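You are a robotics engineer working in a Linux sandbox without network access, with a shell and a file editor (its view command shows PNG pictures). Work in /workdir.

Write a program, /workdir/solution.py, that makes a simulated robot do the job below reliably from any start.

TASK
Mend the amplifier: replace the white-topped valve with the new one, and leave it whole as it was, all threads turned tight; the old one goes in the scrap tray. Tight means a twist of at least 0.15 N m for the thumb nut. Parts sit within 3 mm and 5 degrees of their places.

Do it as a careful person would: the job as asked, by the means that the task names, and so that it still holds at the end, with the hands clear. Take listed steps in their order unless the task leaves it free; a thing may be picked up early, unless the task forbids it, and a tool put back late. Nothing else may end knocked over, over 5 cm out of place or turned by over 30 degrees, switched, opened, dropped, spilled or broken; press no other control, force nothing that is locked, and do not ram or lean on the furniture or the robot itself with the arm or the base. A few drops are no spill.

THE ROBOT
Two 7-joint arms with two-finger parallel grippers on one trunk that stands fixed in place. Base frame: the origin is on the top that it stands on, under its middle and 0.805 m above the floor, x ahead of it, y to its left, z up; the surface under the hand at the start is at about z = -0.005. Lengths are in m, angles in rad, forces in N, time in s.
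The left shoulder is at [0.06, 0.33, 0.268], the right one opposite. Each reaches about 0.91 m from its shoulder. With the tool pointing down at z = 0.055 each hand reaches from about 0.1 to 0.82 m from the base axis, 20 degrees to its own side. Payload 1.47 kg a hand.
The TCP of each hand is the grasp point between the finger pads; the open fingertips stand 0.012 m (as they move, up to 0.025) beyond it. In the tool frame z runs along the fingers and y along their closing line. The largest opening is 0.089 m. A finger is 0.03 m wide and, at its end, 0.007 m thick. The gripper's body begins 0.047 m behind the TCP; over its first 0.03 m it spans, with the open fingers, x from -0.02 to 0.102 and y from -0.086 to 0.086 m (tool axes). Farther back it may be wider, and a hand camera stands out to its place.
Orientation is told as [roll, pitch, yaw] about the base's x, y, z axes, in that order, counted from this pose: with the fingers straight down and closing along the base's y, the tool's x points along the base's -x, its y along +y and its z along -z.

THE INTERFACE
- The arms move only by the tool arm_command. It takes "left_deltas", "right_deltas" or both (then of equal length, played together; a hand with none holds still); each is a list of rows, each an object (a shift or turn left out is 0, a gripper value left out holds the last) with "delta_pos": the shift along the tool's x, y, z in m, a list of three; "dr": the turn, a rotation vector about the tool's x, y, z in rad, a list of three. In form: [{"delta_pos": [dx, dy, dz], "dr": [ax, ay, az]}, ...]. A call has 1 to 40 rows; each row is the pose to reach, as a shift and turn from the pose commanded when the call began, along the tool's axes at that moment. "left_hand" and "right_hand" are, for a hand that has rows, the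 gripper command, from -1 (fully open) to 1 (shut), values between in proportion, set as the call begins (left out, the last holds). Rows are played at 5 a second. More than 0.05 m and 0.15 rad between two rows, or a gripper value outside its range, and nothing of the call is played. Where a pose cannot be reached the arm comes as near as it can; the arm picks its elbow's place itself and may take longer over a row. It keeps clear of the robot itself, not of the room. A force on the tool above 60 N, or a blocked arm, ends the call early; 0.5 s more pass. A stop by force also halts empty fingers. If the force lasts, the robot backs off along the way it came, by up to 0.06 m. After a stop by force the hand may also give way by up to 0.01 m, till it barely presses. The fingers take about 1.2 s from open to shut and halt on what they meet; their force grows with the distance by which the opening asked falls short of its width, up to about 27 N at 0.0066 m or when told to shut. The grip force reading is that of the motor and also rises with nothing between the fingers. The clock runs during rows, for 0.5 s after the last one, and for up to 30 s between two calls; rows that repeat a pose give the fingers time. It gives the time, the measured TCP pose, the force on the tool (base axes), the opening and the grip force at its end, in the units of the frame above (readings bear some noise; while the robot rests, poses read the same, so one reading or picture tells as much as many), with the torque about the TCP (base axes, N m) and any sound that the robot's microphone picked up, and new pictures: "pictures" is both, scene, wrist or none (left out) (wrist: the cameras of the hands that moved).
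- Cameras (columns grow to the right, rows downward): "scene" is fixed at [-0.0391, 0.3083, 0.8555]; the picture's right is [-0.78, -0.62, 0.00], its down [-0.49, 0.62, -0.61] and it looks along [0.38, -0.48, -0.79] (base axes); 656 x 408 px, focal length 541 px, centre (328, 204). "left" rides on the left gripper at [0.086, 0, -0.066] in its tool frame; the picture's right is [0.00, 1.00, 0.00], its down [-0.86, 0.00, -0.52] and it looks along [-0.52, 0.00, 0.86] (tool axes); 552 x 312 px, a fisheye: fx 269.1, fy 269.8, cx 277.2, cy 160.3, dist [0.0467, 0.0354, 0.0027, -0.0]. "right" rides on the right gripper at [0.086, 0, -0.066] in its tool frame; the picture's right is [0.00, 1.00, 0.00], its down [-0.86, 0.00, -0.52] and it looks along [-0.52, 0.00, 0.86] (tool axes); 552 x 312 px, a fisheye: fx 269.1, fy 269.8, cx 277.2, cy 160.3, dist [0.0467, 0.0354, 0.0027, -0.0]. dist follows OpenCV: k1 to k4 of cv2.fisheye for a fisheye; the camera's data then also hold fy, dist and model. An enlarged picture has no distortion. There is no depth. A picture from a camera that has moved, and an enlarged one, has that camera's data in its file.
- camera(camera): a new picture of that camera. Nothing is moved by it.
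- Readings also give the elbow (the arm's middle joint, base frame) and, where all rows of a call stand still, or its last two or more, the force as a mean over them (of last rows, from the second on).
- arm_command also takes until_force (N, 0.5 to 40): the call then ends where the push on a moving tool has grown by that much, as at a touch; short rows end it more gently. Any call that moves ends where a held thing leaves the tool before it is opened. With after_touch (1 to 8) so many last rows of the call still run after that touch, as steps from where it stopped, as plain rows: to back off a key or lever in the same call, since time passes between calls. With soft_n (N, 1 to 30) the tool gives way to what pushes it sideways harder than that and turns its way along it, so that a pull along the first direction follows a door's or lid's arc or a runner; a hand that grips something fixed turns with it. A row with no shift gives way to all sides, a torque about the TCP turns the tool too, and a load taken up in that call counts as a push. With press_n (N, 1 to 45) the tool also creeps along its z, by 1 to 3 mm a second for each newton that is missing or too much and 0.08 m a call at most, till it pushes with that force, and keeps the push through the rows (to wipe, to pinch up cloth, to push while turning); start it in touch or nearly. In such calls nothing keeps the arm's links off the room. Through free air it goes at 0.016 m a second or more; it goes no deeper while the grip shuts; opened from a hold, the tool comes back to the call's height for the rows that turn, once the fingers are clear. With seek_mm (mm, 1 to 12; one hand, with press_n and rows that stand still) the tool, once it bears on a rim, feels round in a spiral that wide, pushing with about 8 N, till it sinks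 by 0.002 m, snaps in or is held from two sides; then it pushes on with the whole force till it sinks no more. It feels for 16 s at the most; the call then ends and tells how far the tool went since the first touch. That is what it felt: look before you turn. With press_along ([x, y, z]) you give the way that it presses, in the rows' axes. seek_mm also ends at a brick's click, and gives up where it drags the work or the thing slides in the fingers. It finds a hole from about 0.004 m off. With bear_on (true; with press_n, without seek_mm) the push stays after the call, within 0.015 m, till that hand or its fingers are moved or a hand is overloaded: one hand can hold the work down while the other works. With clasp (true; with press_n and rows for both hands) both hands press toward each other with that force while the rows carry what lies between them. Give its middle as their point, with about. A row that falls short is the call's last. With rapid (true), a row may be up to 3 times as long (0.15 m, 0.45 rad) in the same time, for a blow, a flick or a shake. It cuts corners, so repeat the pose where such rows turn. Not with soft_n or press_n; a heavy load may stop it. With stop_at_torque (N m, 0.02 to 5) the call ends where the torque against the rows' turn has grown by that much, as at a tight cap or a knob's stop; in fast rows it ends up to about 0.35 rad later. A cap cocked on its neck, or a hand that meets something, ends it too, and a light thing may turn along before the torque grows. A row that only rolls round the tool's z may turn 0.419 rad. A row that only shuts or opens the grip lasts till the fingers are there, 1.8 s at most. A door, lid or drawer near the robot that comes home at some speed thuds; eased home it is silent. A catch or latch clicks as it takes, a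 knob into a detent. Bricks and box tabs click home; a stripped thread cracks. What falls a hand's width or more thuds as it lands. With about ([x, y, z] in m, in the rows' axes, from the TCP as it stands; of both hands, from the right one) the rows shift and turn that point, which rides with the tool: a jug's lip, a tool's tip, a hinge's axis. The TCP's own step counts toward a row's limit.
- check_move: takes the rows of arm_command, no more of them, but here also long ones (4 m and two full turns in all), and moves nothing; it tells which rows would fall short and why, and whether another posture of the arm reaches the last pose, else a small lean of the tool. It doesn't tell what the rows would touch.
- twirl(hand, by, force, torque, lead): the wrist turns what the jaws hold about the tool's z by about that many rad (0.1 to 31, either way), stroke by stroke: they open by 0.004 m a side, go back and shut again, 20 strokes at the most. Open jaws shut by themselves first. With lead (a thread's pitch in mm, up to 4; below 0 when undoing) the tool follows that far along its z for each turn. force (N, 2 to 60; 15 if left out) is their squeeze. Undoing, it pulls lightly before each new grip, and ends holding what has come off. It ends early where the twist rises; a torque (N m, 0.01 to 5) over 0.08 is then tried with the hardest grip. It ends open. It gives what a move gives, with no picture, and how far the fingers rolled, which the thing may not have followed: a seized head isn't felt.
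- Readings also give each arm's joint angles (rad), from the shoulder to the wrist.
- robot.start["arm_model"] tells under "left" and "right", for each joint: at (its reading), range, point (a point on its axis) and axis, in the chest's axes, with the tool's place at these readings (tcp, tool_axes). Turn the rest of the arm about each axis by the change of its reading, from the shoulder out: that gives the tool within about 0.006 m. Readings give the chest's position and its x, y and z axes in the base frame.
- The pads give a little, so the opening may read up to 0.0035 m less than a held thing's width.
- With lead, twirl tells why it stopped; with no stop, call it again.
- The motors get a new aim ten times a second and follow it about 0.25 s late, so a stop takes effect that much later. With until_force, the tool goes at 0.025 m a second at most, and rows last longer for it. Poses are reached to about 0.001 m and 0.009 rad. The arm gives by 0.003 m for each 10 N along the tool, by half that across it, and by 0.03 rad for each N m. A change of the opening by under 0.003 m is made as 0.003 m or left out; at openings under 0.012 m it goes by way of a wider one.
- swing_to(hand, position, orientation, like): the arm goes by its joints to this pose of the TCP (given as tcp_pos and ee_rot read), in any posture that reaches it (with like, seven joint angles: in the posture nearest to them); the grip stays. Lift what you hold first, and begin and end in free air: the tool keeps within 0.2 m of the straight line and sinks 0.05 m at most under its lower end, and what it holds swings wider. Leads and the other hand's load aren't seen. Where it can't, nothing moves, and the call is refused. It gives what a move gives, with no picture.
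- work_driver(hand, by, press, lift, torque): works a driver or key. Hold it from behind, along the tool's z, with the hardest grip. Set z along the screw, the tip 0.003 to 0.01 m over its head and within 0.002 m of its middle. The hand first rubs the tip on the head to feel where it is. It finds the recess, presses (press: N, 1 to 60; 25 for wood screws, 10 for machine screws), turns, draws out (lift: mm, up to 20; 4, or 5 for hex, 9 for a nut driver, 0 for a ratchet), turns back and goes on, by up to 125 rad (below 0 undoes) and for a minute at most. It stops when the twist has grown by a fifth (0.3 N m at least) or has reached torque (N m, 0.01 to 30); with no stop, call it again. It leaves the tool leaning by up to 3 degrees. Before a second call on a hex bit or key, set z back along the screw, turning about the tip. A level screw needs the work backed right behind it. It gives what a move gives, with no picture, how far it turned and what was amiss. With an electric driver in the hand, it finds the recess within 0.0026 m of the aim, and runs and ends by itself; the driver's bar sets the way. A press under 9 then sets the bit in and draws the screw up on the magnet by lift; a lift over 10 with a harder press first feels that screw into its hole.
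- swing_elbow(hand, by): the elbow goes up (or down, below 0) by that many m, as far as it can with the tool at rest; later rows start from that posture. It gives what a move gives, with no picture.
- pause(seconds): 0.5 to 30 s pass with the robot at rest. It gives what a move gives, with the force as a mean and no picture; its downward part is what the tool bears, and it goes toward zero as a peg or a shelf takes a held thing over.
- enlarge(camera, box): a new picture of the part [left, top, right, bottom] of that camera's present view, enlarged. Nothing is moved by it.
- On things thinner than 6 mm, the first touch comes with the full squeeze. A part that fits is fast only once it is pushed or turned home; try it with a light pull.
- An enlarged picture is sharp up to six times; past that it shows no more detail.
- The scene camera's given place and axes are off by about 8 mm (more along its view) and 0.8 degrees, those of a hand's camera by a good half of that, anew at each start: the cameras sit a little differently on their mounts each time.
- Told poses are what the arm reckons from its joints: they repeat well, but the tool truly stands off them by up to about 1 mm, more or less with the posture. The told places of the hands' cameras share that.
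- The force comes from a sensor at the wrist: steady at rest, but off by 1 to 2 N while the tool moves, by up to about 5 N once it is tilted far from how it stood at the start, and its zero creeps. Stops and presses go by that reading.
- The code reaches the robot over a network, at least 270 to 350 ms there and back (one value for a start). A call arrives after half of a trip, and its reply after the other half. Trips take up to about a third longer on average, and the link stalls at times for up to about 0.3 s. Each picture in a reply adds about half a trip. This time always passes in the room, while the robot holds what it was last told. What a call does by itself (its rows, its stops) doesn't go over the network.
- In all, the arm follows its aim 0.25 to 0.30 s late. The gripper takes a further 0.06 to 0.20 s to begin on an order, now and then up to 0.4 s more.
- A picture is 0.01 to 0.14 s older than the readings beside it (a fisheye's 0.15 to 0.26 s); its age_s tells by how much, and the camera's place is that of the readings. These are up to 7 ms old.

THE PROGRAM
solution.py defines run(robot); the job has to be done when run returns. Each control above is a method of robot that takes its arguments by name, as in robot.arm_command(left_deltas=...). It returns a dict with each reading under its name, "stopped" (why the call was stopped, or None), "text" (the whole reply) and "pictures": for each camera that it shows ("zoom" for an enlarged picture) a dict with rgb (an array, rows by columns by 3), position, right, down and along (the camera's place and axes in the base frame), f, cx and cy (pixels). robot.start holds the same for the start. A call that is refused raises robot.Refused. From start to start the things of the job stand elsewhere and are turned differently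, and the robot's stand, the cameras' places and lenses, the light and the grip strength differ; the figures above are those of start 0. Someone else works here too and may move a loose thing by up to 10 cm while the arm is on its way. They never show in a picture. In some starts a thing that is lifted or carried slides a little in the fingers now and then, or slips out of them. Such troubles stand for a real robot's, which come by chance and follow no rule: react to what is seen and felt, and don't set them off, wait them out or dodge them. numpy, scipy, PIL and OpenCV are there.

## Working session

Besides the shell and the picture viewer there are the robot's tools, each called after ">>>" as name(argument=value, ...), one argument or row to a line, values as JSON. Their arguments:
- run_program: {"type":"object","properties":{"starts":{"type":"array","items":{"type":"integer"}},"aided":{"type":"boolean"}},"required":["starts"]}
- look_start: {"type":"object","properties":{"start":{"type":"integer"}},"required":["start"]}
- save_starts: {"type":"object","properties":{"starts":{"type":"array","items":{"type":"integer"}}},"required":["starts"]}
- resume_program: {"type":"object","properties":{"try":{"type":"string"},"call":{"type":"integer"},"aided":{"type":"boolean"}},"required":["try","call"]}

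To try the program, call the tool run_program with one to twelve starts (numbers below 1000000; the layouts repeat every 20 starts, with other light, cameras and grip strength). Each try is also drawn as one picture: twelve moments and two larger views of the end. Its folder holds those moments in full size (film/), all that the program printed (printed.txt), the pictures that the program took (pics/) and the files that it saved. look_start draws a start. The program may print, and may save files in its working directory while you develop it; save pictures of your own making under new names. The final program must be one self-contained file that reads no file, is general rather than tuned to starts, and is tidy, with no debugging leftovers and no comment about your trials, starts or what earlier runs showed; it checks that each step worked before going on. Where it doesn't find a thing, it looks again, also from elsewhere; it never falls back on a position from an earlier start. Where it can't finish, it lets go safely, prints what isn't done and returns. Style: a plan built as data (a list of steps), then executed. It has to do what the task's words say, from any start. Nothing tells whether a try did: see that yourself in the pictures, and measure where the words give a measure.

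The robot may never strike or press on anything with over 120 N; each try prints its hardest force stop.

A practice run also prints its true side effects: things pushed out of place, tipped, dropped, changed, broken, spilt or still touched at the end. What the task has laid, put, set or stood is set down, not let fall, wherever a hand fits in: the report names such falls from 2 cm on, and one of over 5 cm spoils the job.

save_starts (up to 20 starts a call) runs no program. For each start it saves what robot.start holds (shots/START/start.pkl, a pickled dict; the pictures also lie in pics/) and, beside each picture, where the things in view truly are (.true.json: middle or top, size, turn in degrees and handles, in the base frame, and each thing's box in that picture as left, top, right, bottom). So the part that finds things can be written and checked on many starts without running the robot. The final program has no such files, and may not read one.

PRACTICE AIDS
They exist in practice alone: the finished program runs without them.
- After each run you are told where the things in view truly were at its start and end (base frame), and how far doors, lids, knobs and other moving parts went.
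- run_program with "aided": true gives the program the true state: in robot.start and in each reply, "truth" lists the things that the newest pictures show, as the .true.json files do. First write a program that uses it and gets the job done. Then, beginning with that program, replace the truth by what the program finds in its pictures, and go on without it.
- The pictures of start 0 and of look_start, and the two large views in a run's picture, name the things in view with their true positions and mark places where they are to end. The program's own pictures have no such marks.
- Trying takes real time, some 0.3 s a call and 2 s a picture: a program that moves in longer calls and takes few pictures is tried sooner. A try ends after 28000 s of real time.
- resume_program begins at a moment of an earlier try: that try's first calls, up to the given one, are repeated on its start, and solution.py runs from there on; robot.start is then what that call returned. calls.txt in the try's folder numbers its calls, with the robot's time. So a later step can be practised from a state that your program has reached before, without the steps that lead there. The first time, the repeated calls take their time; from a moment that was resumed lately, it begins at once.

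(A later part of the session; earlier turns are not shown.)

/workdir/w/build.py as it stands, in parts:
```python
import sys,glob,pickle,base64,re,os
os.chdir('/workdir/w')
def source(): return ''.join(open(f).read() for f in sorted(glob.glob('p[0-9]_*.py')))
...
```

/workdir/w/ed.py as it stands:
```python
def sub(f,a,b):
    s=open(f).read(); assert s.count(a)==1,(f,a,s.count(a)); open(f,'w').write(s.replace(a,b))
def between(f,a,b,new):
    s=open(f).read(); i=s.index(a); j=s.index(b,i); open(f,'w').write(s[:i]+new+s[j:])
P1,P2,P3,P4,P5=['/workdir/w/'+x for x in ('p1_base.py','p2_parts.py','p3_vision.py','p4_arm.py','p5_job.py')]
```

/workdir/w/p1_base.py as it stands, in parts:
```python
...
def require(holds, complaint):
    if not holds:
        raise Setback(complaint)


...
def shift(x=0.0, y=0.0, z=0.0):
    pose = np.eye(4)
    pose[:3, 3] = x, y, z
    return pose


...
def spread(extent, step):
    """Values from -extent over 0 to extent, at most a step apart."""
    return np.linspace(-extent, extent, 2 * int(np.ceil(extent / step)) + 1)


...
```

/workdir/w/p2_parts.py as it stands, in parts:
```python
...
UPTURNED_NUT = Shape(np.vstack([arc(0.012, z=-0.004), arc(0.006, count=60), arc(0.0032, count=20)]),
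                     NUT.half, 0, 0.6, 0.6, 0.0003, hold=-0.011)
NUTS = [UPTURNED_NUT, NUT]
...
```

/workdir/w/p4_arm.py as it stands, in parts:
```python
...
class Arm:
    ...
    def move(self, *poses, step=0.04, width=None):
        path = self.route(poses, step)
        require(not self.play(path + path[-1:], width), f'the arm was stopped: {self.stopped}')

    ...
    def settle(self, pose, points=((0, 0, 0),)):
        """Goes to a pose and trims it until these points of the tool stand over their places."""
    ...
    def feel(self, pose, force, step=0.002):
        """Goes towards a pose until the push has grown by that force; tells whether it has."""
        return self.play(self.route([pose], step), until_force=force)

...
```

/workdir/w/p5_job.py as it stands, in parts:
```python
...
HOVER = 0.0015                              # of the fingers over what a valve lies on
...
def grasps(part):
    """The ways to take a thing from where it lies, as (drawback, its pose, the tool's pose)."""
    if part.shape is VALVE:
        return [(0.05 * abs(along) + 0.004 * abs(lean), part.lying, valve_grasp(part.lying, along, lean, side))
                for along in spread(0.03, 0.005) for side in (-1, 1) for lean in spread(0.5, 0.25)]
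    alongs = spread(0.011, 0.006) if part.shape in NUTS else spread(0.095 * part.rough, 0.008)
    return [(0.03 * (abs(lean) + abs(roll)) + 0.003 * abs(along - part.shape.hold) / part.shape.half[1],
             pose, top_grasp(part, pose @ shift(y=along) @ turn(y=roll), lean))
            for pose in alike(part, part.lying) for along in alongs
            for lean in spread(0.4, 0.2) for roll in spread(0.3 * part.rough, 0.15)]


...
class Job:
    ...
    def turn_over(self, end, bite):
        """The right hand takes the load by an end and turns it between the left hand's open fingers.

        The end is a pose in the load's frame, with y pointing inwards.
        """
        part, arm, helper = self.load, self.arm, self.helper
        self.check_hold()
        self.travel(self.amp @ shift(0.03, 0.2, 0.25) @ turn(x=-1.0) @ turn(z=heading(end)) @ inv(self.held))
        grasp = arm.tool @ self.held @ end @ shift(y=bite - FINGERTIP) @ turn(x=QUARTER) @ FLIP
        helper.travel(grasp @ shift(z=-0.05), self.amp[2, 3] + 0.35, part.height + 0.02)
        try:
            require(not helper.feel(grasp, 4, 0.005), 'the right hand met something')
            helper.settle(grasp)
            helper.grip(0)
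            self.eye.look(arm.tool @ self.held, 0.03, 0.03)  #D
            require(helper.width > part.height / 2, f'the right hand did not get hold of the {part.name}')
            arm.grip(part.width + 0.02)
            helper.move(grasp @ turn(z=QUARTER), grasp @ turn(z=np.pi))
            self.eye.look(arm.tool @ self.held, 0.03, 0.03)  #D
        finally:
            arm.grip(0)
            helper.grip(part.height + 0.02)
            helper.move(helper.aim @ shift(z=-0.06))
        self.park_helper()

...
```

```bash
cd /workdir; cat > /tmp/e.py <<'E'
import sys; sys.path.insert(0,'/workdir/w')
from ed import *
sub(P2,"hold=-0.011","hold=-0.0093")
sub(P5,"alongs = spread(0.011, 0.006) if","alongs = spread(-UPTURNED_NUT.hold, 0.005) if")
sub(P5,"""        try:
            require(not helper.feel(grasp, 4, 0.005), 'the right hand met something')
            helper.settle(grasp)
""","""        helper.aim = helper.tool
        try:
            if helper.feel(grasp, 3, 0.003):
                helper.move(helper.aim @ shift(z=-HOVER))
""")
E
python3 /tmp/e.py; python3 w/build.py
```

```text
1599 lines
```

>>> run_program(
  starts=[190,187,200,201,202,203,204,205,206,217],
  aided=true,
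)

```text
start 190: the program ran to its end; ended at 1471 s after 663 calls; force stops 0; side effects: none; picture: runs/032_start190/film.png
truly, at the start (base frame, m): valve cage middle [0.341, 0.165, 0.092], turned -89.0 degrees; new valve middle [0.253, 0.064, 0.014], turned 84.0 degrees; thumb nut middle [0.339, 0.247, 0.144], turned -89.0 degrees; thumb nut middle [0.342, 0.083, 0.144], turned -89.0 degrees; scrap tray top [0.303, -0.125, 0.007], turned -111.0 degrees; guitar slide middle [0.605, 0.29, 0.504], turned -90.0 degrees; fret file middle [0.58, 0.089, 0.482], turned -96.0 degrees; bench tuner switch middle [0.543, 0.443, 0.039], turned to -0.0 degrees (shut 0.0, open 50.0); rosewood fingerboard blank middle [0.669, 0.123, 0.48], turned -93.0 degrees; amplifier middle [0.371, 0.165, 0.076], turned -89.0 degrees; amplifier board middle [0.326, 0.154, 0.009], turned -89.0 degrees; battery tester test button middle [0.564, 0.59, 0.036], slid to -0.0 (shut 0.0, open 0.004); amplifier leaflet middle [0.607, 0.038, 0.138], turned -89.0 degrees; scrap tray middle [0.303, -0.125, 0.016], turned -111.0 degrees
truly, at the end (base frame, m): valve cage middle [0.34, 0.165, 0.092], turned -89.0 degrees; new valve middle [0.34, 0.165, 0.082], turned -149.0 degrees; thumb nut middle [0.339, 0.247, 0.144], turned 54.0 degrees; thumb nut middle [0.341, 0.083, 0.144], turned 72.0 degrees; white-topped valve middle [0.305, -0.124, 0.018], turned 50.0 degrees; scrap tray top [0.303, -0.125, 0.007], turned -111.0 degrees; fret file middle [0.58, 0.089, 0.482], turned -96.0 degrees; guitar slide middle [0.605, 0.29, 0.504], turned -90.0 degrees; amplifier middle [0.37, 0.166, 0.076], turned -89.0 degrees; amplifier board middle [0.326, 0.155, 0.009],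 turned -89.0 degrees; rosewood fingerboard blank middle [0.669, 0.123, 0.48], turned -93.0 degrees; bench tuner switch middle [0.543, 0.443, 0.039], turned to -0.0 degrees (shut 0.0, open 50.0)
truly, parts that move: bench tuner switch turns from 0 (shut) to 50 (open) degrees: -0 at the start, -0 to -0 on the way, -0 at the end; battery tester test button slides from 0 (shut) to 4 (open) mm: -0 at the start, -0 to -0 on the way, -0 at the end; cloths drawer slides from 0 (shut) to 336 (open) mm: 30.5 at the start, 30.5 to 30.5 on the way, 30.5 at the end; height gauge switch turns from 0 (shut) to 50 (open) degrees: -0 at the start, -0 to -0 on the way, -0 at the end; height gauge slider slides from 0 (shut) to 58 (open) mm: 0 at the start, 0 to 0 on the way, 0 at the end
Setback while trying to take the bar off: the bar slipped out
Setback while trying to put the cage on: what was held slipped out
The amplifier is mended and the old valve is in the scrap tray.
calls 663 clock 1470.6 wall 1828 cpu 62

start 187: the program ran to its end; ended at 1386 s after 655 calls; force stops 0; side effects: none; picture: runs/032_start187/film.png
truly, at the start (base frame, m): valve cage middle [0.323, 0.1, 0.093], turned -85.0 degrees; new valve middle [0.379, -0.086, 0.015], turned 50.0 degrees; thumb nut middle [0.316, 0.182, 0.146], turned 163.0 degrees; thumb nut middle [0.33, 0.018, 0.147], turned -146.0 degrees; scrap tray top [0.214, -0.071, 0.009], turned 164.0 degrees; fret rubber middle [0.591, -0.203, 0.491], turned -89.0 degrees; fret file middle [0.594, 0.039, 0.483], turned -92.0 degrees; guitar slide middle [0.637, 0.249, 0.506], turned -86.0 degrees; punch stand middle [0.673, -0.197, 0.502], turned 101.0 degrees; amplifier middle [0.353, 0.103, 0.077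], turned -85.0 degrees; amplifier leaflet middle [0.585, 0.009, 0.139], turned -92.0 degrees; amplifier board middle [0.309, 0.089, 0.01], turned -85.0 degrees; scrap tray middle [0.214, -0.071, 0.017], turned 164.0 degrees; bench tuner switch middle [0.505, 0.392, 0.04], turned to -0.0 degrees (shut 0.0, open 50.0)
truly, at the end (base frame, m): valve cage middle [0.324, 0.1, 0.093], turned -85.0 degrees; new valve middle [0.324, 0.1, 0.084], turned -176.0 degrees; thumb nut middle [0.316, 0.182, 0.145], turned 81.0 degrees; thumb nut middle [0.331, 0.018, 0.145], turned 98.0 degrees; white-topped valve middle [0.214, -0.071, 0.019], turned 30.0 degrees; scrap tray top [0.215, -0.071, 0.009], turned 164.0 degrees; amplifier middle [0.353, 0.103, 0.077], turned -85.0 degrees; fret file middle [0.594, 0.039, 0.483], turned -92.0 degrees; amplifier board middle [0.309, 0.089, 0.01], turned -85.0 degrees; bench tuner switch middle [0.505, 0.392, 0.04], turned to -0.0 degrees (shut 0.0, open 50.0); felt polishing block middle [0.296, -0.344, 0.014], turned -85.0 degrees
truly, parts that move: bench tuner switch turns from 0 (shut) to 50 (open) degrees: -0 at the start, -0 to -0 on the way, -0 at the end; battery tester test button slides from 0 (shut) to 4 (open) mm: -0 at the start, -0 to -0 on the way, -0 at the end; cloths drawer slides from 0 (shut) to 336 (open) mm: 26.6 at the start, 26.6 to 26.6 on the way, 26.6 at the end; height gauge switch turns from 0 (shut) to 50 (open) degrees: -0 at the start, -0 to -0 on the way, -0 at the end; strings drawer slides from 0 (shut) to 336 (open) mm: 0 at the start, 0 to 0 on the way, 0 at the end; height gauge slider slides from 0 (shut) to 58 (open) mm: 0 at the start, 0 to 0 on the way, 0 at the end
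Setback while trying to put the bar on: the bar caught
Setback while trying to put the bar on: the bar is not where it was
The amplifier is mended and the old valve is in the scrap tray.
calls 655 clock 1385.6 wall 1731 cpu 62

start 200: the program ran to its end; ended at 1282 s after 600 calls; force stops 0; side effects: none; picture: runs/032_start200/film.png
truly, at the start (base frame, m): valve cage middle [0.309, 0.062, 0.092], turned -90.0 degrees; preamp valve middle [0.309, 0.106, 0.076], turned -90.0 degrees; mains valve middle [0.308, 0.018, 0.08], turned -90.0 degrees; new valve middle [0.182, 0.006, 0.014], turned -75.0 degrees; thumb nut middle [0.309, 0.144, 0.145], turned 70.0 degrees; thumb nut middle [0.308, -0.02, 0.144], turned -90.0 degrees; white-topped valve middle [0.309, 0.062, 0.083], turned -90.0 degrees; scrap tray top [0.266, -0.227, 0.008], turned 77.0 degrees; fret file middle [0.563, 0.024, 0.482], turned -83.0 degrees; guitar slide middle [0.575, 0.181, 0.505], turned -91.0 degrees; guitar slide middle [0.635, 0.238, 0.505], turned -90.0 degrees; amplifier middle [0.339, 0.062, 0.076], turned -90.0 degrees; amplifier leaflet middle [0.543, -0.048, 0.138], turned -94.0 degrees; scrap tray middle [0.266, -0.227, 0.016], turned 77.0 degrees; amplifier board middle [0.293, 0.052, 0.009], turned -90.0 degrees; bench tuner switch middle [0.518, 0.335, 0.039], turned to -0.0 degrees (shut 0.0, open 50.0)
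truly, at the end (base frame, m): valve cage middle [0.31, 0.062, 0.092], turned -90.0 degrees; preamp valve middle [0.309, 0.106, 0.076], turned -90.0 degrees; mains valve middle [0.309, 0.018, 0.08], turned -90.0 degrees; new valve middle [0.309, 0.062, 0.083], turned 179.0 degrees; thumb nut middle [0.31, 0.144, 0.144], turned 86.0 degrees; thumb nut middle [0.308, -0.02, 0.144], turned -128.0 degrees; white-topped valve middle [0.269, -0.229, 0.018], turned 60.0 degrees; scrap tray top [0.266, -0.227, 0.008], turned 77.0 degrees; fret file middle [0.563, 0.024, 0.482], turned -83.0 degrees; amplifier middle [0.339, 0.062, 0.076], turned -90.0 degrees; bench tuner switch middle [0.518, 0.335, 0.039], turned to -0.0 degrees (shut 0.0, open 50.0); amplifier board middle [0.294, 0.052, 0.009], turned -90.0 degrees; felt polishing block middle [0.24, -0.378, 0.013], turned -90.0 degrees; rosewood fingerboard blank middle [0.642, -0.008, 0.481], turned -86.0 degrees
truly, parts that move: bench tuner switch turns from 0 (shut) to 50 (open) degrees: -0 at the start, -0 to -0 on the way, -0 at the end; cloths drawer slides from 0 (shut) to 336 (open) mm: 50.4 at the start, 50.4 to 50.4 on the way, 50.4 at the end; battery tester test button slides from 0 (shut) to 4 (open) mm: -0 at the start, -0 to -0 on the way, -0 at the end; height gauge switch turns from 0 (shut) to 50 (open) degrees: -0 at the start, -0 to -0 on the way, -0 at the end; height gauge slider slides from 0 (shut) to 58 (open) mm: 0 at the start, 0 to 0 on the way, 0 at the end
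The amplifier is mended and the old valve is in the scrap tray.
calls 600 clock 1282.3 wall 1602 cpu 51

start 201: the program ran to its end; ended at 1258 s after 601 calls; force stops 0; side effects: none; picture: runs/032_start201/film.png
truly, at the start (base frame, m): valve cage middle [0.335, 0.024, 0.093], turned -96.0 degrees; preamp valve middle [0.34, 0.068, 0.077], turned -96.0 degrees; mains valve middle [0.33, -0.02, 0.081], turned -96.0 degrees; new valve middle [0.298, -0.14, 0.015], turned 52.0 degrees; thumb nut middle [0.344, 0.105, 0.145], turned -96.0 degrees; thumb nut middle [0.326, -0.058, 0.145], turned -96.0 degrees; white-topped valve middle [0.335, 0.024, 0.084], turned -96.0 degrees; scrap tray top [0.316, -0.281, 0.008], turned -96.0 degrees; fret rubber middle [0.541, -0.271, 0.488], turned -93.0 degrees; guitar slide middle [0.613, 0.114, 0.505], turned -97.0 degrees; fret file middle [0.585, -0.023, 0.483], turned -109.0 degrees; guitar slide middle [0.619, 0.171, 0.505], turned -94.0 degrees; guitar slide middle [0.673, 0.107, 0.505], turned -98.0 degrees; amplifier leaflet middle [0.55, -0.135, 0.139], turned -103.0 degrees; rosewood fingerboard blank middle [0.66, -0.083, 0.481], turned -96.0 degrees; punch stand middle [0.617, -0.376, 0.501], turned 83.0 degrees
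truly, at the end (base frame, m): valve cage middle [0.336, 0.023, 0.093], turned -96.0 degrees; preamp valve middle [0.34, 0.068, 0.077], turned -96.0 degrees; mains valve middle [0.33, -0.02, 0.081], turned -96.0 degrees; new valve middle [0.335, 0.024, 0.083], turned 173.0 degrees; thumb nut middle [0.344, 0.106, 0.145], turned 176.0 degrees; thumb nut middle [0.326, -0.057, 0.145], turned -148.0 degrees; white-topped valve middle [0.32, -0.286, 0.019], turned 50.0 degrees; scrap tray top [0.316, -0.281, 0.008], turned -96.0 degrees; guitar slide middle [0.619, 0.171, 0.505], turned -94.0 degrees; guitar slide middle [0.613, 0.114, 0.505], turned -97.0 degrees; fret file middle [0.585, -0.023, 0.483], turned -109.0 degrees; amplifier middle [0.365, 0.021, 0.077], turned -96.0 degrees; fret setter middle [0.609, -0.436, 0.548], turned 83.0 degrees; felt polishing block middle [0.221, -0.406, 0.013], turned -96.0 degrees; punch stand middle [0.617, -0.376, 0.501], turned 83.0 degrees; fret rubber middle [0.541, -0.271, 0.488], turned -93.0 degrees
truly, parts that move: bench tuner switch turns from 0 (shut) to 50 (open) degrees: -0 at the start, -0 to -0 on the way, -0 at the end; cloths drawer slides from 0 (shut) to 336 (open) mm: 0 at the start, 0 to 0 on the way, 0 at the end; battery tester test button slides from 0 (shut) to 4 (open) mm: -0 at the start, -0 to -0 on the way, -0 at the end; height gauge switch turns from 0 (shut) to 50 (open) degrees: -0 at the start, -0 to -0 on the way, -0 at the end; strings drawer slides from 0 (shut) to 336 (open) mm: 0 at the start, 0 to 0 on the way, 0 at the end; height gauge slider slides from 0 (shut) to 58 (open) mm: 0 at the start, 0 to 0 on the way, 0 at the end
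The amplifier is mended and the old valve is in the scrap tray.
calls 601 clock 1257.5 wall 1592 cpu 49

start 202: the program ran to its end; ended at 1351 s after 632 calls; force stops 0; side effects: none; picture: runs/032_start202/film.png
truly, at the start (base frame, m): valve cage middle [0.299, 0.121, 0.092], turned -92.0 degrees; preamp valve middle [0.301, 0.165, 0.076], turned -92.0 degrees; mains valve middle [0.298, 0.078, 0.08], turned -92.0 degrees; new valve middle [0.318, -0.04, 0.014], turned 82.0 degrees; thumb nut middle [0.302, 0.203, 0.144], turned -92.0 degrees; thumb nut middle [0.297, 0.04, 0.145], turned 117.0 degrees; scrap tray top [0.234, -0.164, 0.008], turned -94.0 degrees; guitar slide middle [0.569, 0.235, 0.505], turned -92.0 degrees; amplifier middle [0.329, 0.121, 0.076], turned -92.0 degrees; guitar slide middle [0.629, 0.233, 0.505], turned -93.0 degrees; guitar slide middle [0.629, 0.291, 0.505], turned -91.0 degrees; amplifier board middle [0.284, 0.112, 0.009], turned -92.0 degrees; amplifier leaflet middle [0.528, 0.008, 0.138], turned -96.0 degrees; bench tuner switch middle [0.514, 0.391, 0.039], turned to -0.0 degrees (shut 0.0, open 50.0); scrap tray middle [0.234, -0.164, 0.016], turned -94.0 degrees
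truly, at the end (base frame, m): valve cage middle [0.3, 0.122, 0.092], turned -92.0 degrees; preamp valve middle [0.301, 0.166, 0.076], turned -92.0 degrees; thumb nut middle [0.302, 0.204, 0.144], turned 59.0 degrees; thumb nut middle [0.297, 0.04, 0.144], turned 138.0 degrees; white-topped valve middle [0.236, -0.167, 0.018], turned 30.0 degrees; scrap tray top [0.234, -0.164, 0.008], turned -94.0 degrees; amplifier middle [0.33, 0.121, 0.076], turned -92.0 degrees; amplifier board middle [0.285, 0.112, 0.009], turned -92.0 degrees; bench tuner switch middle [0.514, 0.391, 0.039], turned to -0.0 degrees (shut 0.0, open 50.0); amplifier leaflet middle [0.528, 0.008, 0.138], turned -96.0 degrees
truly, parts that move: bench tuner switch turns from 0 (shut) to 50 (open) degrees: -0 at the start, -0 to -0 on the way, -0 at the end; battery tester test button slides from 0 (shut) to 4 (open) mm: -0 at the start, -0 to -0 on the way, -0 at the end; cloths drawer slides from 0 (shut) to 336 (open) mm: 34.8 at the start, 34.8 to 34.8 on the way, 34.8 at the end; height gauge switch turns from 0 (shut) to 50 (open) degrees: -0 at the start, -0 to -0 on the way, -0 at the end; strings drawer slides from 0 (shut) to 336 (open) mm: 0 at the start, 0 to 0 on the way, 0 at the end; height gauge slider slides from 0 (shut) to 58 (open) mm: 0 at the start, 0 to 0 on the way, 0 at the end
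Setback while trying to plug the new valve in: the socket was not felt
The amplifier is mended and the old valve is in the scrap tray.
calls 632 clock 1350.6 wall 1742 cpu 52

start 203: the program ran to its end; ended at 1269 s after 588 calls; force stops 0; side effects: none; picture: runs/032_start203/film.png
truly, at the start (base frame, m): valve cage middle [0.357, 0.126, 0.09], turned -93.0 degrees; preamp valve middle [0.359, 0.17, 0.074], turned -93.0 degrees; mains valve middle [0.355, 0.082, 0.078], turned -93.0 degrees; new valve middle [0.215, -0.069, 0.012], turned -8.0 degrees; thumb nut middle [0.362, 0.208, 0.143], turned 1.0 degrees; thumb nut middle [0.353, 0.044, 0.144], turned 177.0 degrees; white-topped valve middle [0.357, 0.126, 0.081], turned -93.0 degrees; scrap tray top [0.356, -0.18, 0.006], turned -93.0 degrees; fret rubber middle [0.591, -0.223, 0.485], turned -74.0 degrees; guitar slide middle [0.629, 0.232, 0.503], turned -94.0 degrees; fret file middle [0.588, 0.029, 0.48], turned -100.0 degrees; guitar slide middle [0.632, 0.289, 0.503], turned -91.0 degrees; amplifier middle [0.387, 0.124, 0.074], turned -93.0 degrees; punch stand middle [0.67, -0.231, 0.499], turned 83.0 degrees; guitar slide middle [0.689, 0.229, 0.503], turned -94.0 degrees; centre punch middle [0.667, -0.251, 0.546], turned 83.0 degrees
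truly, at the end (base frame, m): valve cage middle [0.357, 0.125, 0.09], turned -93.0 degrees; preamp valve middle [0.36, 0.17, 0.074], turned -93.0 degrees; mains valve middle [0.355, 0.082, 0.078], turned -93.0 degrees; new valve middle [0.358, 0.126, 0.081], turned -153.0 degrees; thumb nut middle [0.362, 0.208, 0.142], turned -9.0 degrees; thumb nut middle [0.353, 0.044, 0.142], turned -70.0 degrees; white-topped valve middle [0.356, -0.181, 0.016], turned 59.0 degrees; scrap tray top [0.356, -0.18, 0.006], turned -93.0 degrees; amplifier middle [0.387, 0.124, 0.074], turned -93.0 degrees; guitar slide middle [0.629, 0.232, 0.503], turned -94.0 degrees; guitar slide middle [0.632, 0.289, 0.503], turned -91.0 degrees; fret file middle [0.588, 0.029, 0.48], turned -100.0 degrees; amplifier board middle [0.342, 0.117, 0.007], turned -93.0 degrees; guitar slide middle [0.689, 0.229, 0.503], turned -94.0 degrees; bench tuner switch middle [0.579, 0.389, 0.037], turned to -0.0 degrees (shut 0.0, open 50.0)
truly, parts that move: bench tuner switch turns from 0 (shut) to 50 (open) degrees: -0 at the start, -0 to -0 on the way, -0 at the end; battery tester test button slides from 0 (shut) to 4 (open) mm: -0 at the start, -0 to -0 on the way, -0 at the end; height gauge switch turns from 0 (shut) to 50 (open) degrees: -0 at the start, -0 to -0 on the way, -0 at the end; strings drawer slides from 0 (shut) to 336 (open) mm: 57.7 at the start, 57.7 to 57.7 on the way, 57.7 at the end; height gauge slider slides from 0 (shut) to 58 (open) mm: 0 at the start, 0 to 0 on the way, 0 at the end
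Setback while trying to put the cage on: what was held slipped out
The amplifier is mended and the old valve is in the scrap tray.
calls 588 clock 1269.0 wall 1598 cpu 69

start 204: the program ran to its end; ended at 570 s after 262 calls; force stops 0; side effects: none; picture: runs/032_start204/film.png
truly, at the start (base frame, m): valve cage middle [0.329, 0.145, 0.091], turned -96.0 degrees; preamp valve middle [0.333, 0.189, 0.075], turned -96.0 degrees; mains valve middle [0.324, 0.102, 0.079], turned -96.0 degrees; new valve middle [0.211, 0.003, 0.013], turned 55.0 degrees; thumb nut middle [0.337, 0.227, 0.144], turned -72.0 degrees; thumb nut middle [0.32, 0.064, 0.143], turned 22.0 degrees; white-topped valve middle [0.329, 0.145, 0.082], turned -96.0 degrees; scrap tray top [0.311, -0.159, 0.006], turned -96.0 degrees; fret rubber middle [0.534, -0.209, 0.486], turned -98.0 degrees; fret file middle [0.567, 0.052, 0.481], turned -89.0 degrees; guitar slide middle [0.612, 0.294, 0.503], turned -94.0 degrees; guitar slide middle [0.606, 0.237, 0.503], turned -97.0 degrees; punch stand middle [0.61, -0.196, 0.499], turned 89.0 degrees; amplifier leaflet middle [0.58, -0.001, 0.137], turned -95.0 degrees; guitar slide middle [0.666, 0.23, 0.503], turned -97.0 degrees; amplifier middle [0.358, 0.142, 0.075], turned -96.0 degrees
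truly, at the end (base frame, m): valve cage middle [0.382, 0.714, 0.039], turned -6.0 degrees; preamp valve middle [0.333, 0.19, 0.075], turned -96.0 degrees; mains valve middle [0.324, 0.103, 0.079], turned -96.0 degrees; new valve middle [0.212, 0.006, 0.013], turned 55.0 degrees; thumb nut middle [0.447, 0.395, 0.009], turned 84.0 degrees; thumb nut middle [0.443, 0.354, 0.009], turned 105.0 degrees; white-topped valve middle [0.313, -0.16, 0.017], turned 70.0 degrees; scrap tray top [0.311, -0.159, 0.006], turned -96.0 degrees; scrap tray middle [0.311, -0.159, 0.015], turned -96.0 degrees; felt polishing block middle [0.217, -0.285, 0.011], turned -96.0 degrees; open wax tin middle [0.376, -0.302, 0.003], turned -96.0 degrees; fret rubber middle [0.534, -0.209, 0.486], turned -98.0 degrees; amplifier leaflet middle [0.58, -0.001, 0.137], turned -95.0 degrees; amplifier middle [0.359, 0.143, 0.075], turned -96.0 degrees; polishing cloth middle [0.544, -0.308, -0.003], its own corners [[0.493, -0.243, -0.006], [0.491, -0.25, -0.004], [0.494, -0.25, -0.002], [0.502, -0.246, -0.002]], 28% lying open; amplifier board middle [0.313, 0.138, 0.008], turned -96.0 degrees
truly, parts that move: bench tuner switch turns from 0 (shut) to 50 (open) degrees: -0 at the start, -0 to -0 on the way, -0 at the end; battery tester test button slides from 0 (shut) to 4 (open) mm: -0 at the start, -0 to -0 on the way, -0 at the end; height gauge switch turns from 0 (shut) to 50 (open) degrees: -0 at the start, -0 to -0 on the way, -0 at the end; height gauge slider slides from 0 (shut) to 58 (open) mm: 0 at the start, 0 to 0 on the way, 0 at the end
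Setback while trying to put the old valve in the scrap tray: the left arm could not reach
Setback while trying to put the old valve in the scrap tray: the left arm could not reach
Setback while trying to put the old valve in the scrap tray: the left arm could not reach
Setback while trying to put the old valve in the scrap tray: the left arm could not reach
Setback while trying to put the old valve in the scrap tray: the left arm could not reach
Setback while trying to take the hands clear: the left arm could not reach
Not done: put the old valve in the scrap tray; lay the new valve ready; plug the new valve in; put the bar on; put the cage on; set the right nut on; tighten the right nut; set the left nut on; tighten the left nut; see that the old valve is still in the tray; take the hands clear
calls 262 clock 569.9 wall 728 cpu 18

start 205: the program ran to its end; ended at 1330 s after 600 calls; force stops 0; side effects: none; picture: runs/032_start205/film.png
truly, at the start (base frame, m): valve cage middle [0.307, 0.136, 0.088], turned -96.0 degrees; new valve middle [0.213, -0.06, 0.01], turned 27.0 degrees; thumb nut middle [0.316, 0.218, 0.14], turned -96.0 degrees; thumb nut middle [0.298, 0.055, 0.14], turned -96.0 degrees; scrap tray top [0.226, -0.143, 0.004], turned 169.0 degrees; fret file middle [0.543, 0.026, 0.478], turned -107.0 degrees; guitar slide middle [0.584, 0.228, 0.501], turned -97.0 degrees; guitar slide middle [0.59, 0.286, 0.501], turned -94.0 degrees; amplifier middle [0.337, 0.133, 0.072], turned -96.0 degrees; guitar slide middle [0.594, 0.348, 0.501], turned -93.0 degrees; guitar slide middle [0.644, 0.222, 0.501], turned -97.0 degrees; amplifier leaflet middle [0.56, -0.037, 0.134], turned -100.0 degrees; guitar slide middle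 [0.649, 0.28, 0.501], turned -96.0 degrees; amplifier board middle [0.291, 0.128, 0.005], turned -96.0 degrees; guitar slide middle [0.602, 0.406, 0.501], turned -97.0 degrees; guitar slide middle [0.656, 0.341, 0.501], turned -97.0 degrees
truly, at the end (base frame, m): valve cage middle [0.307, 0.136, 0.088], turned -96.0 degrees; new valve middle [0.307, 0.137, 0.079], turned 174.0 degrees; thumb nut middle [0.316, 0.218, 0.14], turned 117.0 degrees; thumb nut middle [0.298, 0.055, 0.14], turned 82.0 degrees; white-topped valve middle [0.229, -0.147, 0.014], turned 30.0 degrees; scrap tray top [0.227, -0.142, 0.004], turned 169.0 degrees; guitar slide middle [0.584, 0.228, 0.501], turned -97.0 degrees; guitar slide middle [0.59, 0.286, 0.501], turned -94.0 degrees; fret file middle [0.543, 0.026, 0.478], turned -107.0 degrees; guitar slide middle [0.594, 0.348, 0.501], turned -93.0 degrees; amplifier middle [0.337, 0.134, 0.072], turned -96.0 degrees; guitar slide middle [0.602, 0.406, 0.501], turned -97.0 degrees; guitar slide middle [0.644, 0.222, 0.501], turned -97.0 degrees; guitar slide middle [0.649, 0.28, 0.501], turned -96.0 degrees; amplifier board middle [0.291, 0.128, 0.005], turned -96.0 degrees; guitar slide middle [0.656, 0.341, 0.501], turned -97.0 degrees
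truly, parts that move: bench tuner switch turns from 0 (shut) to 50 (open) degrees: -0 at the start, -0 to -0 on the way, -0 at the end; battery tester test button slides from 0 (shut) to 4 (open) mm: -0 at the start, -0 to -0 on the way, -0 at the end; cloths drawer slides from 0 (shut) to 336 (open) mm: 0 at the start, 0 to 0 on the way, 0 at the end; height gauge switch turns from 0 (shut) to 50 (open) degrees: -0 at the start, -0 to -0 on the way, -0 at the end; height gauge slider slides from 0 (shut) to 58 (open) mm: 0 at the start, 0 to 0 on the way, 0 at the end
Setback while trying to undo the left nut: what was held slipped out
The amplifier is mended and the old valve is in the scrap tray.
calls 600 clock 1329.7 wall 1669 cpu 49

start 206: the program ran to its end; ended at 1229 s after 573 calls; force stops 0; side effects: none; picture: runs/032_start206/film.png
truly, at the start (base frame, m): valve cage middle [0.315, 0.054, 0.092], turned -87.0 degrees; new valve middle [0.264, -0.206, 0.014], turned 72.0 degrees; thumb nut middle [0.31, 0.136, 0.146], turned -147.0 degrees; thumb nut middle [0.319, -0.028, 0.145], turned -109.0 degrees; scrap tray top [0.368, -0.199, 0.008], turned -47.0 degrees; fret rubber middle [0.568, -0.255, 0.487], turned -75.0 degrees; guitar slide middle [0.574, 0.189, 0.505], turned -87.0 degrees; fret file middle [0.569, 0.011, 0.482], turned -90.0 degrees; guitar slide middle [0.571, 0.247, 0.505], turned -85.0 degrees; guitar slide middle [0.634, 0.192, 0.505], turned -88.0 degrees; guitar slide middle [0.629, 0.25, 0.505], turned -87.0 degrees; punch stand middle [0.66, -0.302, 0.501], turned 81.0 degrees; bushing drift middle [0.669, -0.243, 0.548], turned 81.0 degrees; pin punch middle [0.663, -0.283, 0.548], turned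 81.0 degrees; amplifier middle [0.345, 0.056, 0.076], turned -87.0 degrees; rosewood fingerboard blank middle [0.658, 0.01, 0.481], turned -82.0 degrees
truly, at the end (base frame, m): valve cage middle [0.314, 0.054, 0.092], turned -87.0 degrees; new valve middle [0.315, 0.054, 0.083], turned -147.0 degrees; thumb nut middle [0.31, 0.136, 0.144], turned 84.0 degrees; thumb nut middle [0.319, -0.028, 0.144], turned -45.0 degrees; white-topped valve middle [0.371, -0.201, 0.018], turned 69.0 degrees; scrap tray top [0.369, -0.199, 0.008], turned -47.0 degrees; guitar slide middle [0.559, 0.428, 0.505], turned -88.0 degrees; amplifier middle [0.345, 0.055, 0.076], turned -87.0 degrees; bench tuner switch middle [0.507, 0.34, 0.039], turned to -0.0 degrees (shut 0.0, open 50.0); amplifier board middle [0.301, 0.043, 0.009], turned -87.0 degrees; felt polishing block middle [0.273, -0.389, 0.013], turned -87.0 degrees; rosewood fingerboard blank middle [0.658, 0.01, 0.481], turned -82.0 degrees
truly, parts that move: bench tuner switch turns from 0 (shut) to 50 (open) degrees: -0 at the start, -0 to -0 on the way, -0 at the end; battery tester test button slides from 0 (shut) to 4 (open) mm: -0 at the start, -0 to -0 on the way, -0 at the end; cloths drawer slides from 0 (shut) to 336 (open) mm: 0 at the start, 0 to 0 on the way, 0 at the end; height gauge switch turns from 0 (shut) to 50 (open) degrees: -0 at the start, -0 to -0 on the way, -0 at the end; strings drawer slides from 0 (shut) to 336 (open) mm: 0 at the start, 0 to 0 on the way, 0 at the end; height gauge slider slides from 0 (shut) to 58 (open) mm: 0 at the start, 0 to 0 on the way, 0 at the end
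The amplifier is mended and the old valve is in the scrap tray.
calls 573 clock 1228.7 wall 1541 cpu 48

start 217: the program ran to its end; ended at 1235 s after 568 calls; force stops 0; side effects: none; picture: runs/032_start217/film.png
truly, at the start (base frame, m): valve cage middle [0.324, 0.173, 0.097], turned -92.0 degrees; preamp valve middle [0.326, 0.217, 0.081], turned -92.0 degrees; mains valve middle [0.322, 0.129, 0.085], turned -92.0 degrees; new valve middle [0.19, -0.043, 0.019], turned 80.0 degrees; thumb nut middle [0.327, 0.255, 0.151], turned 121.0 degrees; thumb nut middle [0.321, 0.091, 0.15], turned 166.0 degrees; white-topped valve middle [0.324, 0.173, 0.088], turned -92.0 degrees; scrap tray top [0.364, -0.059, 0.013], turned -76.0 degrees; fret rubber middle [0.559, -0.128, 0.492], turned -91.0 degrees; fret file middle [0.582, 0.064, 0.487], turned -98.0 degrees; punch stand middle [0.632, -0.176, 0.506], turned 85.0 degrees; amplifier leaflet middle [0.598, 0.047, 0.143], turned -96.0 degrees; fret setter middle [0.626, -0.236, 0.553], turned 85.0 degrees; scrap tray middle [0.364, -0.059, 0.021], turned -76.0 degrees; amplifier middle [0.354, 0.171, 0.081], turned -92.0 degrees; open wax tin middle [0.401, -0.271, 0.01], turned -92.0 degrees
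truly, at the end (base frame, m): valve cage middle [0.324, 0.173, 0.097], turned -93.0 degrees; preamp valve middle [0.326, 0.217, 0.081], turned -92.0 degrees; mains valve middle [0.322, 0.129, 0.085], turned -92.0 degrees; new valve middle [0.324, 0.173, 0.088], turned 177.0 degrees; thumb nut middle [0.328, 0.255, 0.149], turned 119.0 degrees; thumb nut middle [0.321, 0.091, 0.149], turned 65.0 degrees; white-topped valve middle [0.365, -0.059, 0.023], turned 89.0 degrees; scrap tray top [0.364, -0.059, 0.013], turned -76.0 degrees; amplifier middle [0.354, 0.172, 0.081], turned -92.0 degrees; fret file middle [0.582, 0.064, 0.487], turned -98.0 degrees; amplifier board middle [0.309, 0.164, 0.014], turned -92.0 degrees; amplifier leaflet middle [0.598, 0.047, 0.143], turned -96.0 degrees; bench tuner switch middle [0.542, 0.439, 0.044], turned to -0.0 degrees (shut 0.0, open 50.0)
truly, parts that move: bench tuner switch turns from 0 (shut) to 50 (open) degrees: -0 at the start, -0 to -0 on the way, -0 at the end; battery tester test button slides from 0 (shut) to 4 (open) mm: -0 at the start, -0 to -0 on the way, -0 at the end; cloths drawer slides from 0 (shut) to 336 (open) mm: 38.6 at the start, 38.6 to 38.6 on the way, 38.6 at the end; height gauge switch turns from 0 (shut) to 50 (open) degrees: -0 at the start, -0 to -0 on the way, -0 at the end; height gauge slider slides from 0 (shut) to 58 (open) mm: 0 at the start, 0 to 0 on the way, 0 at the end
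The amplifier is mended and the old valve is in the scrap tray.
calls 568 clock 1234.4 wall 1537 cpu 49
```

```bash
cd /workdir && ls runs | tail -15 && cat w/p4_arm.py
```

```text
027_start187
028_start172
029_start165
030_start178
031_start181
032_start187
032_start190
032_start200
032_start201
032_start202
032_start203
032_start204
032_start205
032_start206
032_start217
# ------------------------------------------------------------------------------------ moving

WIDEST = 0.0888
NEAREST, FARTHEST = 0.265, 0.62             # from the shoulder, for the upright hand at ease
GIVE = 0.00025                              # m for each newton that the arm pushes with, at the least
FINGERTIP = 0.0243                          # beyond the TCP, with the fingers nearly shut


def hand_balls(width):
    """The hand with that opening, as rows of x, y, z in the tool's frame and a radius."""
    balls = [(0.05, 0, -0.09, 0.025), (0, 0, -0.27, 0.08)]
    balls += [(0, 0, z, 0.045) for z in np.linspace(-0.11, -0.21, 4)]
    for side in (-1, 1):
        balls += [(x, side * (width / 2 + radius), z, radius)
                  for x in np.linspace(-0.0115, 0.0115, 5)
                  for z, radius in ((0.021, 0.0035), (0.016, 0.004), (0.01, 0.005), (0.002, 0.006),
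                                    (-0.01, 0.007))]
        balls += [(0, side * (width / 2 + 0.022), -0.036, 0.017),
                  (0, side * (width / 4 + 0.036), -0.062, 0.019),
                  (0.086, side * 0.012, -0.067, 0.021)]
    return np.array(balls)


def clearance(pose, balls, blocks):
    """How far balls at a pose keep off (frame, block) pairs; a block is laid out as in FIXTURES."""
    least = np.inf
    for frame, (x, y, half_x, half_y, top, rounding) in blocks:
        local = apply(inv(frame) @ pose, balls[:, :3]) - [x, y, top]
        beyond = np.abs(local[:, :2]) - [half_x, half_y]
        aside = norm(np.maximum(beyond, 0), axis=1) + np.minimum(beyond.max(1), 0) - rounding
        away = norm(np.maximum([aside, local[:, 2]], 0), axis=0) + np.clip(aside, local[:, 2], 0)
        least = min(least, (away - balls[:, 3]).min())
    return least


class Arm:
    """One arm with its gripper and its latest readings."""

    def __init__(self, robot, side):
        self.robot, self.side = robot, side
        self.sense = 1 if side == 'left' else -1        # the arms are mirror images
        self.shoulder = np.add(robot.start['chest position'],
                               robot.start['arm_model'][side]['point'][0])
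        self.read(robot.start)
        self.aim = self.tool

    def read(self, reply):
        def value(name):
            return np.array(reply[f'{self.side}_{name}'])

        attitude = Rotation.from_euler('xyz', value('ee_rot')).as_rotvec()
        self.tool = shift(*value('tcp_pos')) @ turn(*attitude) @ FLIP
        self.force, self.torque, self.joints = value('ft_force'), value('ft_torque'), value('joint angles')
        self.width = float(value('width'))
        self.text, self.stopped = reply['text'], reply['stopped']

    def polar(self, pose):
        """A tool pose as reach, bearing, height, wrist turn and tilt, all about the shoulder."""
        x, y, _ = origin(pose) - self.shoulder
        bearing, yaw = np.arctan2(y, x), heading(pose @ FLIP)
        tilt = rotvec(pose @ FLIP @ turn(z=-yaw))
        wound = 0.2 * self.sense * self.joints[6]       # a half turn counts to the wrist's present side
        wrist = wound + wrap(yaw - bearing - np.pi - wound)
        return np.array([np.hypot(x, y), bearing, pose[2, 3], wrist, *tilt[:2]])

    def from_polar(self, reach, bearing, height, wrist, tilt_x=0.0, tilt_y=0.0):
        x, y = self.shoulder[:2] + reach * np.array([np.cos(bearing), np.sin(bearing)])
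        return shift(x, y, height) @ turn(tilt_x, tilt_y) @ turn(z=wrist + bearing + np.pi) @ FLIP

    def with_wrist(self, pose, wrist):
        """The upright tool pose at the same place with that turn of the wrist."""
        return self.from_polar(*self.polar(pose)[:3], wrist)

    def route(self, poses, step=0.04, swing=0.13):
        """Rows of poses that lead straight on, but round the shoulder and short of the wrist's limit."""
        path = []
        for start, end in zip([self.aim, *poses], poses):
            fine = np.linspace(self.polar(start), self.polar(end), 100)
            x, y, _ = (np.linspace(origin(start), origin(end), 100) - self.shoulder).T
            fine[:, 0] = np.maximum(np.hypot(x, y), np.minimum(fine[:, 0], NEAREST))
            fine[:, 1] = np.arctan2(y, x)
            reach, bearing, height, wrist, *tilt = np.diff(fine, axis=0).T
            length = norm([reach, bearing * fine[1:, 0], height], axis=0)
            angle = abs(wrist + bearing) + norm(tilt, axis=0)
            count = np.r_[0, np.cumsum(np.maximum(length / step, angle / swing) + 1e-9)]
            marks = np.linspace(0, count[-1], max(1, int(count[-1] + 0.99)) + 1)[1:]
            path += [self.from_polar(*row) for row in interp1d(count, fine, axis=0)(marks)]
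        return path

    def rows(self, path):
        """A path as shifts and turns from the present aim; a turn goes on past a half turn."""
        rows, last = [], np.zeros(3)
        for move in inv(self.aim) @ path:
            angle = rotvec(move)
            last = angle if norm(angle - last) < np.pi else angle - 2 * np.pi * unit(angle)
            rows.append({'delta_pos': origin(move).tolist(), 'dr': last.tolist()})
        return {f'{self.side}_deltas': rows}

    def can_reach(self, *poses):
        reply = self.robot.check_move(**self.rows(self.route(poses, 0.1, 0.35)))
        note('check', reply['text'][:200])  #D
        return 'every row is in reach' in reply['text']

    def play(self, path, width=None, **manner):
        """Follows a path; tells whether it was stopped on the way."""
        if width is not None:
            manner[f'{self.side}_hand'] = float(np.clip(1 - 2 * width / WIDEST, -1, 1))
        for first in range(0, len(path), 40):
            piece = path[first:first + 40]
            self.read(self.robot.arm_command(**self.rows(piece), **manner))
            short = 'out of reach' in self.text
            track(self, piece[-1], manner)  #D
            self.aim = self.tool if self.stopped or short or 'press_n' in manner else piece[-1]
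            require(not short, f'the {self.side} arm could not reach')
            require('left the tool' not in (self.stopped or ''), 'what was held slipped out')
            if self.stopped:
                return True
        return False

    def move(self, *poses, step=0.04, width=None):
        path = self.route(poses, step)
        require(not self.play(path + path[-1:], width), f'the arm was stopped: {self.stopped}')

    def travel(self, pose, height, width=None):
        """Goes up to a height, across and down to a pose, and feels its way once it is low."""
        up, over, low = [at_height(end, max(z, end[2, 3]))
                         for end, z in ((self.aim, height), (pose, height), (pose, height - 0.055))]
        self.move(up, over, low, width=width)
        if low[2, 3] > pose[2, 3]:
            require(not self.feel(pose, 6, 0.005), 'something stood in the way')
            self.rest()

    def swing(self, pose, flare=0.0):
        """Goes to a pose by the joints, if there is a way; the elbow ends up, or that far outwards."""
        bearing, wrist = self.sense * self.polar(pose)[[1, 3]]
        like = np.array([-bearing, -0.5, 0, 2.4, 0, 1.2, wrist]) + flare * np.array([0, -0.3, 1, 0, 1, 0, 0])
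        attitude = Rotation.from_rotvec(rotvec(pose @ FLIP)).as_euler('xyz')
        note('swing from', self.joints)  #D
        with suppress(self.robot.Refused):
            self.read(self.robot.swing_to(hand=self.side, position=origin(pose).tolist(),
                                          orientation=attitude.tolist(), like=like.tolist()))
            track(self, pose, {'swing': flare})  #D
            self.aim = self.tool if self.stopped else pose
            require(not self.stopped, f'the arm was stopped: {self.stopped}')

    def settle(self, pose, points=((0, 0, 0),)):
        """Goes to a pose and trims it until these points of the tool stand over their places."""
        self.move(pose, step=0.02)
        for enough in np.linspace(0.0003, 0.0006, 7):
            if norm((apply(pose, points) - apply(self.tool, points))[:, :2], axis=1).max() < enough:
                break
            miss = inv(self.tool) @ at_height(pose, self.tool[2, 3])
            self.play([self.aim @ nudge(0.6 * np.r_[origin(miss), rotvec(miss)])] * 2)

    def feel(self, pose, force, step=0.002):
        """Goes towards a pose until the push has grown by that force; tells whether it has."""
        return self.play(self.route([pose], step), until_force=force)

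    def lower(self, depth, force, step=0.002):
        return self.feel(shift(z=-depth) @ self.aim, force, step)

    def lift(self, height, step=0.02):
        self.move(shift(z=height) @ self.aim, step=step)

    def press(self, force, **manner):
        """Pushes straight down with that force; tells whether it was stopped."""
        return self.play([self.aim] * 8, press_n=force, press_along=(-self.aim[2, :3]).tolist(), **manner)

    def back_off(self, height):
        """Rises with care after a push, which leaves the arm's own aim unknown until it is free."""
        caught = height > 0 and self.lower(-height, float(np.clip(self.force[2] + 12, 4, 40)), step=0.005)
        self.rest()
        self.aim = self.tool
        return not caught

    def roll(self, angle, rise, width=None, step=0.41, **manner):
        """Sets the fingers, then turns the upright tool anticlockwise while it rises."""
        shares = np.linspace(0, 1, int(np.ceil(abs(angle) / step)) + 1)[1:]
        path = [shift(z=rise * share) @ self.aim @ turn(z=-angle * share) for share in shares]
        return self.play([self.aim] * (0 if width is None else 4) + path, width, **manner)

    def grip(self, width):
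        self.play([self.aim], width)

    def rest(self):
        self.read(self.robot.pause(seconds=0.5))
```

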